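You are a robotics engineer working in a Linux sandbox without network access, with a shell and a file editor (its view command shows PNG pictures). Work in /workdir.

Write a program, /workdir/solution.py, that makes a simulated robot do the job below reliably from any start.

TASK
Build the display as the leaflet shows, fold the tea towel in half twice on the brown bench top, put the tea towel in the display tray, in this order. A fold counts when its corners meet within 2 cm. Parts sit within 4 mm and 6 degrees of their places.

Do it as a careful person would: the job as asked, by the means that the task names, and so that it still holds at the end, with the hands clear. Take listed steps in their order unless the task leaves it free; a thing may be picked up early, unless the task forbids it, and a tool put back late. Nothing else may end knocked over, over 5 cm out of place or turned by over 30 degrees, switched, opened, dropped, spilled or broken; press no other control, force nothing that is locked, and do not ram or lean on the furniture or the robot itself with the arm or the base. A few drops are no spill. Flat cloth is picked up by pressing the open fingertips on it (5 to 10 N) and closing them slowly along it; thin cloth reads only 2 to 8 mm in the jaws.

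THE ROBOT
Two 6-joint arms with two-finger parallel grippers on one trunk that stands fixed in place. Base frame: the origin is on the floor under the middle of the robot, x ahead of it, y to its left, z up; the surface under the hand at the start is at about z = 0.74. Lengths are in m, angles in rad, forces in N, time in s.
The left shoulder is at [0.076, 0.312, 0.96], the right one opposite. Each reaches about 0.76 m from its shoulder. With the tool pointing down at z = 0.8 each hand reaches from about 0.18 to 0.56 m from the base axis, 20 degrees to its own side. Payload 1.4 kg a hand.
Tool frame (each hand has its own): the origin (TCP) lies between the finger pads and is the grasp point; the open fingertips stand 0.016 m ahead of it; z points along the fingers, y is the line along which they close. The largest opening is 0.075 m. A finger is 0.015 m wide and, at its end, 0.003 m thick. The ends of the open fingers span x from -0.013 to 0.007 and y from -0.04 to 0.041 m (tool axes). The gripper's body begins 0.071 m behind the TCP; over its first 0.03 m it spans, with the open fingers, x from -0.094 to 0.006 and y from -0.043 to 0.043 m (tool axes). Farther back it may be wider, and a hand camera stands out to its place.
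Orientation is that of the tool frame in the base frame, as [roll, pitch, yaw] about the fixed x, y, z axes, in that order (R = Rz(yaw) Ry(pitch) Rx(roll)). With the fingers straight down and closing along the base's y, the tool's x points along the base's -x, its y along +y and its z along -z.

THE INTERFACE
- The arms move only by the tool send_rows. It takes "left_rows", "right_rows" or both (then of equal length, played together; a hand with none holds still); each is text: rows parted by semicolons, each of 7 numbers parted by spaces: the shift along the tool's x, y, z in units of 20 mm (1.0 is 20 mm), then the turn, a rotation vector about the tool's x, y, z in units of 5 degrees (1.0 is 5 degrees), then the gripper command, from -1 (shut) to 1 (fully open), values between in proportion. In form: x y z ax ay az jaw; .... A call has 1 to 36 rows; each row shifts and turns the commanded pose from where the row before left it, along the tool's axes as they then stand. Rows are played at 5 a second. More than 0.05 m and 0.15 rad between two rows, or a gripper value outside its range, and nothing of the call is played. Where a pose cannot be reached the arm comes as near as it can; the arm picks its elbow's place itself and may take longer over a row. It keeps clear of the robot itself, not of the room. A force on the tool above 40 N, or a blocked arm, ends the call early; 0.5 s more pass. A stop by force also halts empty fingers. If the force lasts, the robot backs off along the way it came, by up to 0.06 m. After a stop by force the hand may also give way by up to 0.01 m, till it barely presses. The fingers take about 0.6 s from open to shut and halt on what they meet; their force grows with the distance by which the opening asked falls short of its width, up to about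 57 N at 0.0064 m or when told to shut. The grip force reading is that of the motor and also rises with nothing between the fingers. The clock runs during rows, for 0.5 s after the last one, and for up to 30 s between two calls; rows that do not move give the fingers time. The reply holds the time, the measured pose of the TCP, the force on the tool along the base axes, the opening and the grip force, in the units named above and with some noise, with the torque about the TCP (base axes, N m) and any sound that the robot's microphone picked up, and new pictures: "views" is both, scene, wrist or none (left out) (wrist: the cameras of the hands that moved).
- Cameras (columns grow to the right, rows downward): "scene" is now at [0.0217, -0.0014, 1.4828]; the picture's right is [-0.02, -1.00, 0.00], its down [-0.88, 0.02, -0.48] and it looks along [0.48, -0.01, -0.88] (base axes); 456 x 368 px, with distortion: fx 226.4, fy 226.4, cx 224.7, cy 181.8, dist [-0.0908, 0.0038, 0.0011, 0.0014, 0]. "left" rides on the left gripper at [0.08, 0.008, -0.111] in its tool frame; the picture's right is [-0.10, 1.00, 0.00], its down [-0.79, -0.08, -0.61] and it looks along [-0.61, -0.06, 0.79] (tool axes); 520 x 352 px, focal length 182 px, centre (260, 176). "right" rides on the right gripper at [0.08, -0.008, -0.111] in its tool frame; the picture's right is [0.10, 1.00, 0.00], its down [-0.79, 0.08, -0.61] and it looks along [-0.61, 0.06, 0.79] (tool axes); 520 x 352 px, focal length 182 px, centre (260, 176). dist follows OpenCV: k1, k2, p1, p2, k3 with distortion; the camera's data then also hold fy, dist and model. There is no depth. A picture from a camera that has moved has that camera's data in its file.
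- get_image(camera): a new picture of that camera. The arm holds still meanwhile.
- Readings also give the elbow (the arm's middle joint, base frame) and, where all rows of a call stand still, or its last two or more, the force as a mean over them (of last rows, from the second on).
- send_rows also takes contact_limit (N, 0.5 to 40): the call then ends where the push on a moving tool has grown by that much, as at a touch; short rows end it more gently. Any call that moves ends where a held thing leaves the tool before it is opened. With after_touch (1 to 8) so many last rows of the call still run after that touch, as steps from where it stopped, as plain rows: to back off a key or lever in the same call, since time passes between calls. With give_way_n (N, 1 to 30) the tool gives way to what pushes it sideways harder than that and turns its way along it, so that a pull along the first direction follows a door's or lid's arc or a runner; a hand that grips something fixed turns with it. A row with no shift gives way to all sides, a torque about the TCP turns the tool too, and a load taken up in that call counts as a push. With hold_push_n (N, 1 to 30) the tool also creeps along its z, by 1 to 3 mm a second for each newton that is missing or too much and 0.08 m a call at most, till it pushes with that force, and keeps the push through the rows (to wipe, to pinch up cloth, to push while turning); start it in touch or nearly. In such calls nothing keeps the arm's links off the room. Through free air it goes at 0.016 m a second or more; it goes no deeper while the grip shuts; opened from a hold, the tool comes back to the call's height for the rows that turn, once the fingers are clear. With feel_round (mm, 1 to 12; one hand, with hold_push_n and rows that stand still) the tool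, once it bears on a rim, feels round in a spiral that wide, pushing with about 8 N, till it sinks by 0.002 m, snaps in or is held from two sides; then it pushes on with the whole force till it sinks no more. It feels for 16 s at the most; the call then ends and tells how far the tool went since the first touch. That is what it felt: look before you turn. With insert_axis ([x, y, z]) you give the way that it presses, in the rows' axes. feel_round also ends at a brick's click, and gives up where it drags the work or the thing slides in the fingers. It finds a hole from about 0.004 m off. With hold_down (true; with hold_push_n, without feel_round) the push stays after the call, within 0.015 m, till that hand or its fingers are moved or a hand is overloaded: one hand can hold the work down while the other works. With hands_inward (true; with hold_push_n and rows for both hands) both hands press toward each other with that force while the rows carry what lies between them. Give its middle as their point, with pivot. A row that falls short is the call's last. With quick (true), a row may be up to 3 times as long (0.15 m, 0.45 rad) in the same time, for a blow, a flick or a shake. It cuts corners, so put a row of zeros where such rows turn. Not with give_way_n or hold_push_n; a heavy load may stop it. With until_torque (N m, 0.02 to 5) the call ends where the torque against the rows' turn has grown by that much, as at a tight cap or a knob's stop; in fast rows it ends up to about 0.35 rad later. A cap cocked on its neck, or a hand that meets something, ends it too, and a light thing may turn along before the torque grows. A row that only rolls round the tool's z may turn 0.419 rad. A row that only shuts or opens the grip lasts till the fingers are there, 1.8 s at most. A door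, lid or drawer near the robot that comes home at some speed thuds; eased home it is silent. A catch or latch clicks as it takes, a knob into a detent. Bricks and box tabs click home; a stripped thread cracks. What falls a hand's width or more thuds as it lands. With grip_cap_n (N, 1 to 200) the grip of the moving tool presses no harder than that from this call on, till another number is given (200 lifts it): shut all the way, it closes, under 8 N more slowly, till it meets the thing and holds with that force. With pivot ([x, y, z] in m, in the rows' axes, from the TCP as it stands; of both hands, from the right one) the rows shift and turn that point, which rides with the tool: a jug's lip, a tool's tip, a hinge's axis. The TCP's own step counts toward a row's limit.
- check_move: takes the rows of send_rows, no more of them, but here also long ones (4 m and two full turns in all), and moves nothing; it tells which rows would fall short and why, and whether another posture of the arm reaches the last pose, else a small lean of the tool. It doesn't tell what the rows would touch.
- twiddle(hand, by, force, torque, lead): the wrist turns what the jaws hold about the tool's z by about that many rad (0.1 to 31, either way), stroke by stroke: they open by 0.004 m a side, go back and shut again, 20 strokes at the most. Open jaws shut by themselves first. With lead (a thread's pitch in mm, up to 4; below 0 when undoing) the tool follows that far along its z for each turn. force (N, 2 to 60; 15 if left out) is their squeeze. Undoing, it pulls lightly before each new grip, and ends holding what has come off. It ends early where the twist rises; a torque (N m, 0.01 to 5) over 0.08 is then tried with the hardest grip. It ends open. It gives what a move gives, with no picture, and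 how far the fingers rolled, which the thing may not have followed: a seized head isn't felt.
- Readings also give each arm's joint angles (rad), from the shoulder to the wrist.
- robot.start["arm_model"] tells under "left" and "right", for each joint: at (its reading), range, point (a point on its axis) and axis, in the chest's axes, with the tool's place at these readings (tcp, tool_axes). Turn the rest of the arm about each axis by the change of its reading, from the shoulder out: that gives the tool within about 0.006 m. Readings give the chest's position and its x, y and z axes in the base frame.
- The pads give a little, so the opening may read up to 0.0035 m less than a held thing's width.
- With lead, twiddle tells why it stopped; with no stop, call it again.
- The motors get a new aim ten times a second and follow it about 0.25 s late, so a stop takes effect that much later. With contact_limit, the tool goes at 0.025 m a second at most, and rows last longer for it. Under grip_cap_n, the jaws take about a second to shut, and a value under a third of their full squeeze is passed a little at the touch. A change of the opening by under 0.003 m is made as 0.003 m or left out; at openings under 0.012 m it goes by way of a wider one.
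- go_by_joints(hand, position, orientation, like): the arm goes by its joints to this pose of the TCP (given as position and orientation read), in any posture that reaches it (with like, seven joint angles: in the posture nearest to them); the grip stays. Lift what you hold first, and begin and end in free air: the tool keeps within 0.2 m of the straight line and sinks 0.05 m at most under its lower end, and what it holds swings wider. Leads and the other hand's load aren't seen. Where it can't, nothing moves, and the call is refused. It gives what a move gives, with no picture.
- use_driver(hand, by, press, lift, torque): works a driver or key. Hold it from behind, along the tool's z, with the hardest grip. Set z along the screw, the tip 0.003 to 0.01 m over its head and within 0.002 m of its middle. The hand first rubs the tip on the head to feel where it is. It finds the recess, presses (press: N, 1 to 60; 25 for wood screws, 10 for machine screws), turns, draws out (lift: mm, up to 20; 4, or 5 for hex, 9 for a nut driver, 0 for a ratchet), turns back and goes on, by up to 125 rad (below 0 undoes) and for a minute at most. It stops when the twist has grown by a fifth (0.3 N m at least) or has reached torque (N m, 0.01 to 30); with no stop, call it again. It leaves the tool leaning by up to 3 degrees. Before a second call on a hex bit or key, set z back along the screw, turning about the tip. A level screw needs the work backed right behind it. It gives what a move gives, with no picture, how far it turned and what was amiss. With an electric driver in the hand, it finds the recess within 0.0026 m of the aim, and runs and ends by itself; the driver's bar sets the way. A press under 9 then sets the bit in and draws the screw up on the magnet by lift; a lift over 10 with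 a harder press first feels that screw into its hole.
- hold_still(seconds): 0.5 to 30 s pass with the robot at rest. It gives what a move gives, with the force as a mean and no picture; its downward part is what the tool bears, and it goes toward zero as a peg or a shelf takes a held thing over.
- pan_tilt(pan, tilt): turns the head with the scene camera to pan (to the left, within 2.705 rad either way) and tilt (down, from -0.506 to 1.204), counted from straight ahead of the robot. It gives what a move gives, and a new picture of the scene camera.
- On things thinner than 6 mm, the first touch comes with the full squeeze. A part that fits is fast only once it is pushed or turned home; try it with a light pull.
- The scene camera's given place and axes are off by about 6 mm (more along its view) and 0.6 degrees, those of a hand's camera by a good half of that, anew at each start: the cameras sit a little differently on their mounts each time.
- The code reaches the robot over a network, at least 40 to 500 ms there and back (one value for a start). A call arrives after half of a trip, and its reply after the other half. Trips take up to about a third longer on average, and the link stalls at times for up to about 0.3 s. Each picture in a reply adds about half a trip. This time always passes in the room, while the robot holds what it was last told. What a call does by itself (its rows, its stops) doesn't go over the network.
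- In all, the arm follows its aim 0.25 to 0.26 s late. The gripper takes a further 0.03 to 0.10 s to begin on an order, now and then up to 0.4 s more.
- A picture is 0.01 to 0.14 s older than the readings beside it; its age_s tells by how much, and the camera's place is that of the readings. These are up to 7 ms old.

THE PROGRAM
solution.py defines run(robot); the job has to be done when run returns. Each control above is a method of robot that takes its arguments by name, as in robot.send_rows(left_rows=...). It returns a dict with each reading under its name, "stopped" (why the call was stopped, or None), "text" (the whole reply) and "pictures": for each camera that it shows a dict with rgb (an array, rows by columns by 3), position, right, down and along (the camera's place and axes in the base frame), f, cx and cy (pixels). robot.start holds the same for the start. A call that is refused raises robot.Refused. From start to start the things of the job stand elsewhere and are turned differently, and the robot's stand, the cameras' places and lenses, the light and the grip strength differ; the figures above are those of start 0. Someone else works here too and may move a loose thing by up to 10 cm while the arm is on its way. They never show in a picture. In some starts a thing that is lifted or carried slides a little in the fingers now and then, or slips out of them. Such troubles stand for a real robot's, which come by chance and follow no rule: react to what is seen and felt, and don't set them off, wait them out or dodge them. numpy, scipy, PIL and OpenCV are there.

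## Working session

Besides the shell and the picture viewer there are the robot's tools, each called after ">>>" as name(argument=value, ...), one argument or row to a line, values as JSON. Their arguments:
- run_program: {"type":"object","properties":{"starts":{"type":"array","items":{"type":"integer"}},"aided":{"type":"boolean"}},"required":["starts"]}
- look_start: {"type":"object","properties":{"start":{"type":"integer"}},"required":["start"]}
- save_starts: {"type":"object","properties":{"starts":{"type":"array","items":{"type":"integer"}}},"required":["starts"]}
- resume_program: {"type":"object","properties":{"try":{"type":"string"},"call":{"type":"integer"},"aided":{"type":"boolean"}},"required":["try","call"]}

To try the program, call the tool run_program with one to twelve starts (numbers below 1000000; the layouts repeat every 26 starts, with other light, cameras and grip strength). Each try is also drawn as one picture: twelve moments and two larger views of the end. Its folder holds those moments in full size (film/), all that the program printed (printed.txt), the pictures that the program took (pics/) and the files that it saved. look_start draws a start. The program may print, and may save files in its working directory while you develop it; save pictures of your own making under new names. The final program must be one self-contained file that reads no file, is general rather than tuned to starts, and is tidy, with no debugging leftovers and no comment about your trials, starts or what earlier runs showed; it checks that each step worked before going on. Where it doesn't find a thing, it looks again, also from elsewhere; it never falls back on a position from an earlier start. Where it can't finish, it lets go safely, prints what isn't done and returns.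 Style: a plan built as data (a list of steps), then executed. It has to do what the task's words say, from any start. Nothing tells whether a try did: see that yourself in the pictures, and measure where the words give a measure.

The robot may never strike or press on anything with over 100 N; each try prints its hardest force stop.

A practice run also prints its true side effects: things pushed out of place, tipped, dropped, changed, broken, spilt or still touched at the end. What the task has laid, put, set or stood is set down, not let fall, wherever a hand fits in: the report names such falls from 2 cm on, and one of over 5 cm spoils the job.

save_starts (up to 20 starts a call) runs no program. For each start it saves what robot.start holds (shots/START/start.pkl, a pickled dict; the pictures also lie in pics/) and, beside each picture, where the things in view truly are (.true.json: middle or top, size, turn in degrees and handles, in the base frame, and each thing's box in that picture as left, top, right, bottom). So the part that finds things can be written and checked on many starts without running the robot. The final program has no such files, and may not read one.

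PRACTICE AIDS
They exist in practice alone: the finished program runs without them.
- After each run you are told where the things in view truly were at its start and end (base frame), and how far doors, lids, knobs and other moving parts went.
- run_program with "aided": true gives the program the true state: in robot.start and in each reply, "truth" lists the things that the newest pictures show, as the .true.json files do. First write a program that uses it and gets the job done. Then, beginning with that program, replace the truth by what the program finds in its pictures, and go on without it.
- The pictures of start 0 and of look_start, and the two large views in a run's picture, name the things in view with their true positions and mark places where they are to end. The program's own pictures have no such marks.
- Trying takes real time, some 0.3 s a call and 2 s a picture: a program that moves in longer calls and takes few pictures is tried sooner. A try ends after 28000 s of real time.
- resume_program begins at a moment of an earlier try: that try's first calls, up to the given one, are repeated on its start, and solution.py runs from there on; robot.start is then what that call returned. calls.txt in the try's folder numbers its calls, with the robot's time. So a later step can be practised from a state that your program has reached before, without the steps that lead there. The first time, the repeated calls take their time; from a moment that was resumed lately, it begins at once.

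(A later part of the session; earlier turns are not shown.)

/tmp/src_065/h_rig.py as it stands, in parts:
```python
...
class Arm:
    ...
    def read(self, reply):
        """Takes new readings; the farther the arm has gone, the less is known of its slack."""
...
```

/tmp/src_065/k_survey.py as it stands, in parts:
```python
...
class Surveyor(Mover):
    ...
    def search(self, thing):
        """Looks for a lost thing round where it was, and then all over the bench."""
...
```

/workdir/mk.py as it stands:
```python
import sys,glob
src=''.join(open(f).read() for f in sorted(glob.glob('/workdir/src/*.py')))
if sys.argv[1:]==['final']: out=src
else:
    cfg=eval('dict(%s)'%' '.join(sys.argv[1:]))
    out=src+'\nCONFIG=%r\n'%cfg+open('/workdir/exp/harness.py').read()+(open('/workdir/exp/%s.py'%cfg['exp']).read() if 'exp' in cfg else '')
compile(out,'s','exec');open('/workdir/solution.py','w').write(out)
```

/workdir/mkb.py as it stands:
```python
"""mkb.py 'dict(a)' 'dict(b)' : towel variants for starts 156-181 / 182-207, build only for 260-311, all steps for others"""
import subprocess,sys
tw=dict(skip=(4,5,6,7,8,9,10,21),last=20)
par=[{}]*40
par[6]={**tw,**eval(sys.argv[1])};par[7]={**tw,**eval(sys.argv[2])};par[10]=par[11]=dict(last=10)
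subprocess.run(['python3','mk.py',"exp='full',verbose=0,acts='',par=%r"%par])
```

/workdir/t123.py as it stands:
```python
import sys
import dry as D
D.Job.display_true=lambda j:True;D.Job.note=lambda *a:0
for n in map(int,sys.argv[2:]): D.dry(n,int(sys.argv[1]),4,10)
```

View /workdir/v/a.png

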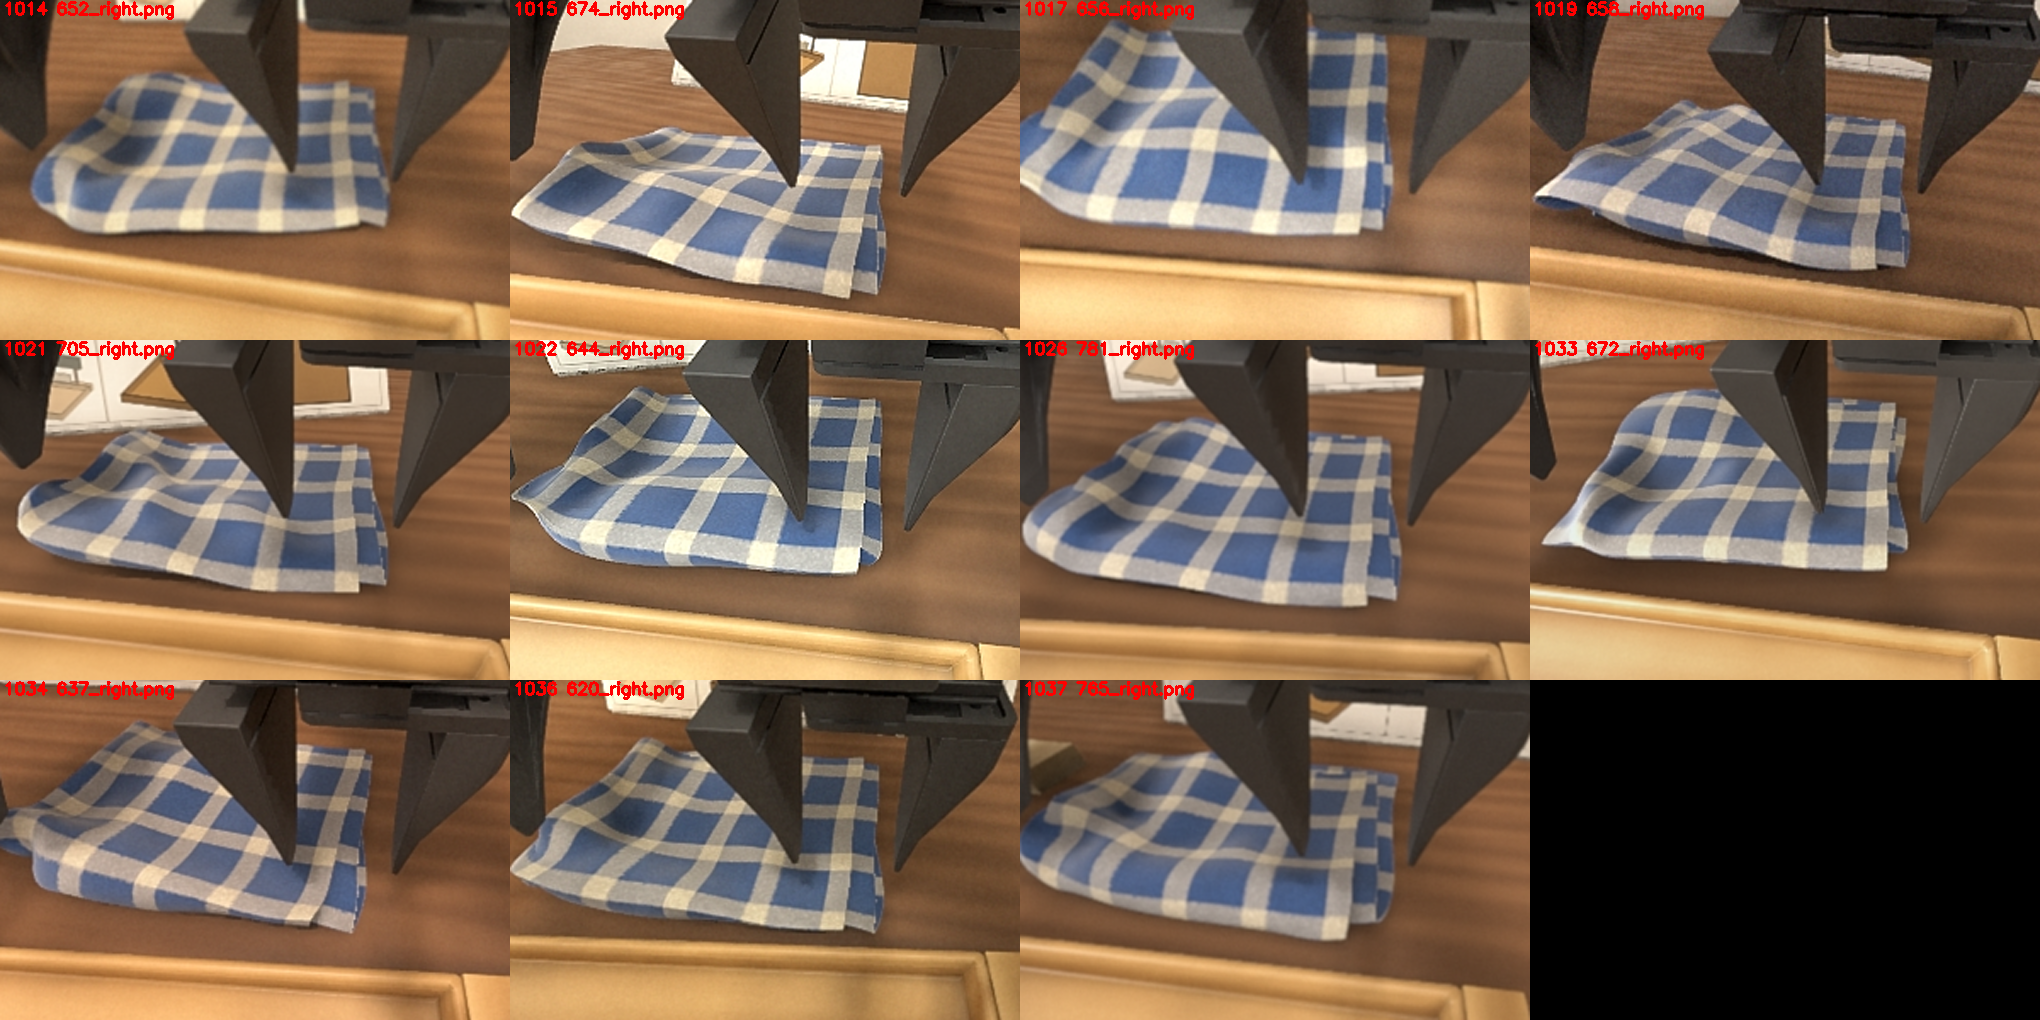

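View /workdir/v/b.png

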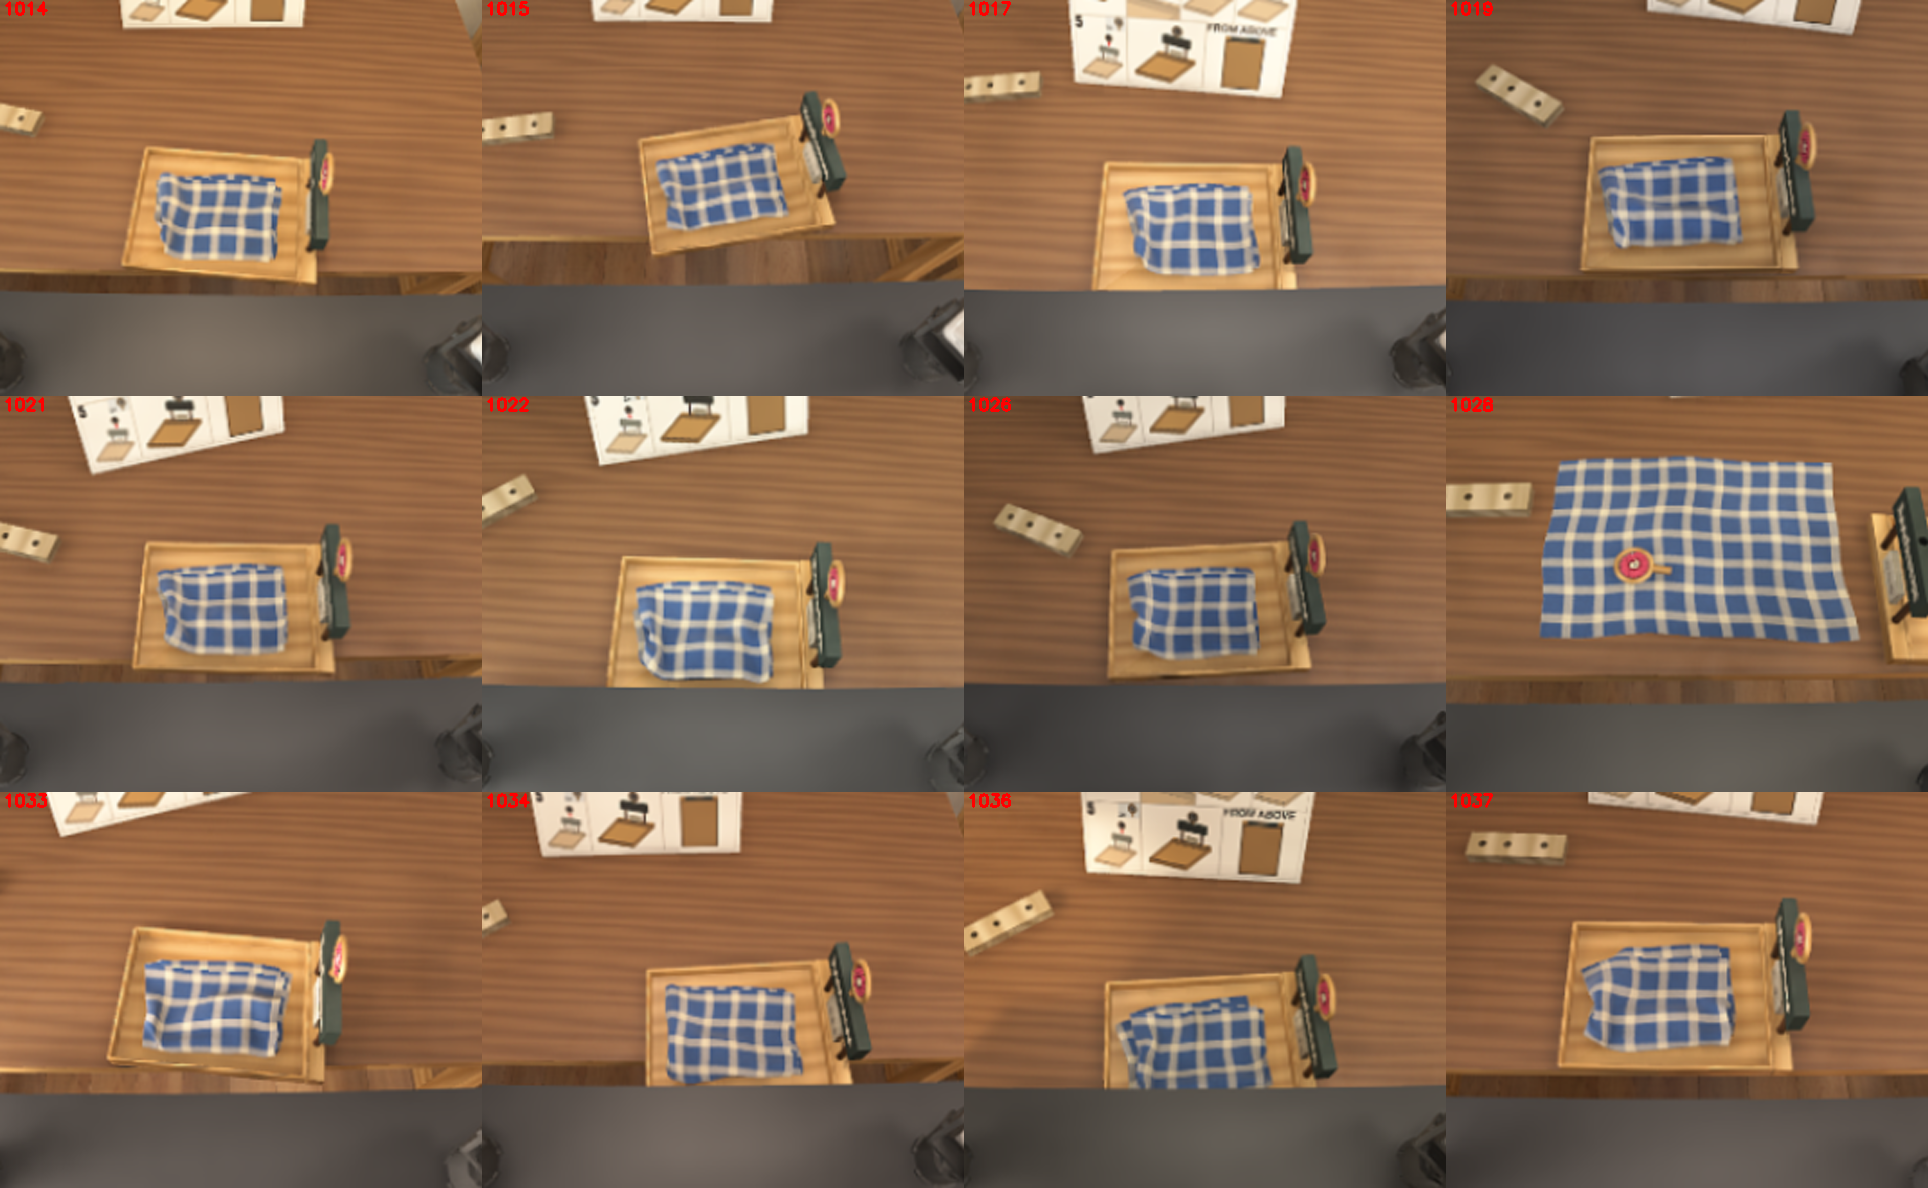

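```bash
cd /workdir; grep -n "F2\|W%" mkb.py dev*.py 2>/dev/null | head; ls *.py | tr '\n' ' ' | cut -c1-1500; python3 - <<'E'
import glob,re
for f in sorted(glob.glob('runs/05[3-9]_*/printed.txt')+glob.glob('runs/06[0-4]_*/printed.txt')):
    t=open(f).read()
    a=re.search(r'F2 W(\d+) ((?:-?\d+,-?\d+ ){4})',t);b=re.search(r'w ([\d.]+) ([\d.]+) L(-[\d.]+) s0\s+\d+ S W(\d+) ((?:-?\d+,-?\d+ ){4})',t);c=re.search(r'in tray \[(.*?)\]',t)
    if a and b: print(f[5:17],'F2',a.group(1),a.group(2),'| w',b.group(1),b.group(2),'L',b.group(3),'S',b.group(4),b.group(5),c and c.group(1))
E
```

```text
dry.py e1.py ed.py ends.py kin0.py lib.py lint.py meas.py mk.py mkb.py mont.py ov.py plot.py show.py sl.py solution.py st.py t1.py t10.py t100.py t101.py t102.py t103.py t104.py t105.py t106.py t107.py t108.py t109.py t11.py t110.py t111.py t112.py t113.py t114.py t115.py t116.py t117.py t118.py t119.py t12.py t120.py t121.py t122.py t123.py t124.py t13.py t14.py t15.py t16.py t17.py t18.py t19.py t19b.py t2.py t20.py t21.py t22.py t23.py t24.py t25.py t26.py t27.py t28.py t29.py t3.py t30.py t31.py t32.py t33.py t34.py t35.py t36.py t37.py t38.py t39.py t4.py t40.py t41.py t42.py t43.py t44.py t45.py t46.py t47.py t48.py t49.py t5.py t50.py t51.py t52.py t53.py t54.py t55.py t56.py t57.py t58.py t59.py t6.py t60.py t61.py t62.py t63.py t64.py t65.py t66.py t67.py t68.py t69.py t7.py t70.py t71.py t72.py t73.py t74.py t75.py t76.py t77.py t78.py t79.py t8.py t80.py t81.py t82.py t83.py t84.py t9.py t90.py t91.py t92.py t93.py t94.py t95.py t96.py t97.py t98.py t99.py zoom.py 
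053_start156 F2 26 -9,-7 -3,8 -4,-24 2,-8  | w 8.4 6.6 L -0.2 S 28 -12,-10 -25,-6 12,-19 -1,-14  20. 28.
053_start158 F2 23 -19,-10 -14,4 2,-13 7,1  | w 3.4 2.4 L -0.2 S 30 -24,-18 -16,0 -4,-20 4,-2  18. 14.
053_start161 F2 65 -27,3 16,43 -44,-46 -1,-6  | w 2.2 4.8 L -0.2 S 55 5,27 8,48 -1,-25 2,-5  28. 26.
053_start166 F2 11 -8,-1 -2,4 -4,-4 2,1  | w 3.1 3.4 L -0.3 S 14 5,-7 -4,-2 10,-1 1,4  27. 23.
053_start168 F2 20 -14,-8 -13,-8 -2,-3 -1,-3  | w 2.2 3.2 L -0.5 S 28 -13,-10 -9,-7 -7,-16 -3,-12  24. 25.
053_start175 F2 23 -16,9 -7,11 -3,-6 6,-4  | w 3.2 1.8 L -0.3 S 21 7,11 -4,15 16,-4 5,-1  36. 30.
053_start183 F2 17 -9,2 4,6 -11,-9 2,-5  | w 2.6 5.4 L -0.2 S 18 1,-3 -6,-1 -2,-15 -9,-12  23. 14.
053_start186 F2 21 -19,-9 -1,0 -16,-8 2,1  | w 2.3 3.7 L -0.2 S 16 2,-10 -13,-7 12,-5 -3,-2  30. 14.
053_start196 F2 15 -11,-3 -1,-1 -6,-9 4,-7  | w 8.0 7.3 L -0.2 S 22 -7,-10 -11,-8 1,-10 -3,-8  32. 19.
053_start202 F2 22 -15,0 -3,10 -10,-18 2,-7  | w 7.2 2.8 L -0.3 S 23 -12,1 11,15 -1,-6 22,7  30. 29.
053_start207 F2 14 -9,-5 -6,-6 -2,-5 1,-6  | w 8.3 3.3 L -0.2 S 15 0,-6 -7,-6 8,-8 1,-8  28. 25.
056_start156 F2 34 -10,9 -2,-17 -3,34 5,7  | w 74.9 3.2 L -0.1 S 20 4,-2 -8,1 20,-2 8,1  13. 20.
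056_start161 F2 22 -13,5 -2,-11 -7,21 4,4  | w 74.7 3.0 L -0.1 S 11 -5,-8 -6,-3 5,-4 4,1  24. 29.
056_start166 F2 21 -12,2 -16,0 7,12 3,10  | w 67.8 3.4 L -0.1 S 42 6,-13 -21,9 36,-21 9,1  15. 10.
056_start168 F2 21 -6,-3 -2,-21 0,17 4,-1  | w 74.9 9.0 L -0.1 S 25 -3,-3 -16,7 19,-15 6,-5  28. 26.
056_start175 F2 37 -13,9 -1,-1 22,22 34,11  | w 75.0 4.0 L -0.1 S 41 -3,4 -4,13 38,-1 37,8   1. 20.
056_start183 F2 28 -13,-4 -1,-28 -6,19 6,-5  | w 75.0 4.2 L -0.3 S 21 -11,0 -9,-20 2,9 4,-11   5. 14.
056_start196 F2 30 -3,-3 -4,-15 4,25 3,13  | w 67.8 3.6 L -0.3 S 20 -8,0 -7,-4 2,16 3,12  18.  5.
056_start202 F2 19 -7,1 -4,-12 3,17 6,4  | w 67.6 11.0 L -0.3 S 24 0,-7 -12,6 20,-13 8,0  29. 24.
057_start156 F2 38 1,-5 -21,-5 -6,24 -28,24  | w 10.1 4.9 L -0.1 S 44 1,-3 -32,31 15,-5 -18,28   4. 18.
057_start159 F2 49 24,-1 -43,-7 44,21 -23,14  | w 9.5 3.8 L -0.1 S 77 31,-15 -21,-5 77,1 24,11   3. 33.
057_start161 F2 26 7,5 -2,6 8,19 -1,20  | w 9.6 7.0 L -0.1 S 55 47,-24 -7,10 53,-18 -1,16  14. 15.
057_start166 F2 27 -10,9 -12,-10 3,27 1,8  | w 10.4 5.9 L -0.1 S 25 2,5 -14,2 24,-8 8,-11  -0. 33.
057_start168 F2 56 -10,11 -16,33 -4,20 -10,41  | w 10.1 4.3 L -0.1 S 42 7,3 -36,22 15,0 -28,19  10. 19.
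057_start183 F2 42 7,-2 -22,-3 -7,20 -36,19  | w 10.2 2.4 L -0.1 S 41 4,-5 -19,31 0,-2 -23,34  6. 3.
057_start186 F2 43 1,2 -3,-15 -27,33 -31,16  | w 10.1 2.6 L -0.1 S 32 3,4 -7,1 -17,20 -27,17   5. 20.
057_start189 F2 29 -11,9 -4,-13 -2,28 5,5  | w 9.5 7.7 L -0.1 S 11 -3,5 -7,0 8,6 4,1   3. 28.
057_start196 F2 39 -2,7 -4,-17 0,39 -2,15  | w 10.1 3.4 L -0.1 S 19 10,-2 -6,3 19,4 3,9   1. 31.
057_start202 F2 45 6,-2 -6,-20 -19,36 -31,17  | w 9.2 6.6 L -0.1 S 29 14,-6 -6,-16 -3,18 -23,8   1. 28.
058_start156 F2 23 -8,-1 -2,-16 -1,20 5,5  | w 74.9 14.0 L -0.1 S 19 -1,-6 -6,-12 12,8 7,2  2. 2.
058_start161 F2 28 -10,-2 -1,-21 -7,25 2,6  | w 68.1 1.9 L -0.1 S 176 16,-32 4,-15 135,-91 123,-74   40. -57.
058_start166 F2 25 -9,0 -5,-12 1,23 5,10  | w 67.5 5.6 L -0.1 S 29 11,-16 -10,0 28,-9 7,7   8. 31.
058_start168 F2 58 -3,4 -17,-7 54,18 40,6  | w 67.7 6.1 L -0.1 S 160 0,9 -13,-31 142,-44 129,-85  -51. -42.
058_start175 F2 27 -10,-10 -2,-22 -4,16 4,4  | w 67.4 5.6 L -0.1 S 92 3,-30 5,-4 56,-54 58,-28   0. 29.
060_start156 F2 21 -13,10 -9,3 -1,15 3,7  | w 68.3 7.7 L -0.1 S 30 0,-2 -18,23 20,-19 2,6  26. 16.
060_start159 F2 28 8,-15 -7,-17 16,12 1,10  | w 67.5 3.5 L -0.1 S 79 14,-34 -32,28 52,-59 6,4  15. 25.
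060_start161 F2 54 13,-1 -19,9 -10,22 -42,33  | w 75.1 5.6 L -0.1 S 41 31,-19 -23,26 25,-18 -29,27  24. 26.
060_start166 F2 31 -6,-5 -5,-12 11,20 12,13  | w 67.8 8.4 L -0.1 S 33 3,-12 -14,7 30,-14 13,5  30. 26.
060_start168 F2 25 -16,5 -19,-6 -2,19 -5,7  | w 74.9 10.1 L -0.1 S 30 -3,-2 -22,5 23,-15 4,-8  33. 15.
060_start175 F2 26 -10,5 -6,-16 -1,25 3,4  | w 75.0 3.5 L -0.1 S 24 2,-5 -11,-3 23,-5 10,-3  19. 15.
060_start183 F2 58 -29,0 25,-25 -8,-9 46,-34  | w 67.4 4.2 L -0.1 S 65 -21,8 6,-3 15,-38 42,-49  30. 30.
060_start189 F2 42 -4,-26 -15,-11 15,11 4,26  | w 74.8 3.3 L -0.1 S 38 -5,-29 -28,18 31,-20 8,27  8. 2.
060_start196 F2 17 -4,-1 -2,-16 0,16 2,1  | w 75.0 8.6 L -0.1 S 19 -1,-11 -5,-8 13,-10 9,-7  25. 23.
060_start202 F2 13 0,1 -10,-8 -2,9 -12,0  | w 68.0 7.6 L -0.1 S 31 12,-16 -17,5 22,-22 -7,-1  34. 28.
060_start207 F2 42 9,-37 3,-24 -1,3 -7,16  | w 74.9 4.0 L -0.1 S 32 -3,-32 -4,-10 -4,-6 -5,15  27.  1.
061_start156 F2 19 -8,1 3,18 -8,-7 3,9  | w 5.9 2.1 L -0.2 S 19 -3,1 7,16 -6,-4 4,10  23. 28.
061_start161 F2 12 -7,-1 -5,3 -4,-7 -2,-3  | w 3.0 8.9 L -0.3 S 28 -4,-6 -5,2 -5,-25 -6,-17  30. 15.
061_start162 F2 20 -14,1 -3,13 -14,-9 -3,3  | w 3.2 3.2 L -0.7 S 15 -10,-7 -3,4 -9,-7 -2,4  37. 24.
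061_start168 F2 22 -19,-7 -16,-2 -3,-10 0,-5  | w 3.6 4.3 L -0.3 S 24 -17,-15 -17,-5 4,-14 4,-4  18. 22.
061_start175 F2 36 -30,21 -6,2 -22,13 2,-5  | w 3.4 7.4 L -0.2 S 29 13,11 -16,2 26,5 -3,-4  30. 17.
061_start183 F2 41 -5,10 0,7 -40,2 -35,-1  | w 7.4 3.4 L -0.2 S 13 1,8 -12,-1 8,1 -5,-8  32. 15.
061_start186 F2 22 -10,4 -14,1 10,3 6,0  | w 3.9 3.0 L -0.5 S 14 -12,-3 -9,-6 -3,1 0,-2  24. 34.
061_start189 F2 11 -6,7 -3,3 1,6 4,2  | w 3.1 8.6 L -0.3 S 16 3,8 -11,4 10,8 -4,4  30. 33.
061_start196 F2 26 -13,16 4,19 -4,7 13,10  | w 3.6 2.1 L -0.2 S 113 10,3 -31,27 78,-82 36,-58  21. 31.
061_start202 F2 18 2,18 -4,0 8,13 2,-5  | w 4.0 4.8 L -0.3 S 51 9,17 -23,0 48,11 16,-5  22. 17.
061_start207 F2 18 -13,4 -4,8 -7,6 2,10  | w 3.6 4.0 L -0.2 S 16 -8,3 -4,7 0,8 4,12  24. 29.
064_start340 F2 16 -9,4 0,15 -2,-3 7,7  | w 3.7 3.8 L -0.2 S 18 -4,-2 0,16 1,-14 5,3  14. 17.
064_start342 F2 43 -6,-2 -33,2 36,2 9,6  | w 3.4 4.6 L -0.2 S 19 3,-1 -9,12 10,-14 -2,-1  31. 30.
064_start344 F2 26 -11,8 -3,9 -12,-16 -4,-14  | w 2.7 3.2 L -0.2 S 15 -13,1 4,4 -7,-10 10,-7  25. 22.
064_start347 F2 19 -17,1 -16,0 -2,-7 -1,-8  | w 4.8 3.1 L -0.3 S 41 -39,14 -40,4 0,3 -1,-7  -109.    4.
064_start348 F2 11 -10,-2 -4,2 -5,-1 1,3  | w 3.3 3.0 L -0.5 S 13 -2,-3 -8,-7 0,-3 -6,-7  19.  7.
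064_start349 F2 35 9,-1 -10,-3 -16,2 -35,0  | w 4.3 4.1 L -0.5 S 49 -11,-6 -23,-6 -24,-10 -36,-10  23. 41.
064_start351 F2 28 -17,5 -25,-4 9,13 1,4  | w 3.7 4.0 L -0.3 S 34 -15,4 -26,-12 14,20 3,3  20. 18.
064_start353 F2 34 -22,13 -5,12 -29,-4 -12,-6  | w 2.3 2.3 L -0.5 S 24 22,11 -10,7 13,2 -19,-2  30. 10.
064_start354 F2 11 -11,3 -4,5 -5,-2 2,0  | w 2.7 4.3 L -0.5 S 16 0,-5 -10,-6 3,9 -7,8  29. 19.
064_start355 F2 10 -6,1 -3,6 -2,-1 1,4  | w 3.5 2.7 L -0.5 S 11 -2,2 3,7 1,0 6,5  29. 33.
064_start359 F2 24 -24,-2 -15,8 -9,-4 0,6  | w 3.1 3.1 L -0.3 S 45 0,-2 -16,-1 33,27 17,28  32. 19.
```

```bash
cd /workdir && python3 mk.py final && python3 lint.py; OMP_NUM_THREADS=1 timeout 200 python3 t123.py 1 18 2>&1 | tail -15
```

```text
unused defs ['run']
unused names {'_'} attrs set()
imports []
undefined {'trouble'}
  hand ['width']
  hand ['width']
dups []
18 | d | pL sL pR i | pL h i | pL h(0.5) i | pL sL pR i i | pL h i | 17s
```

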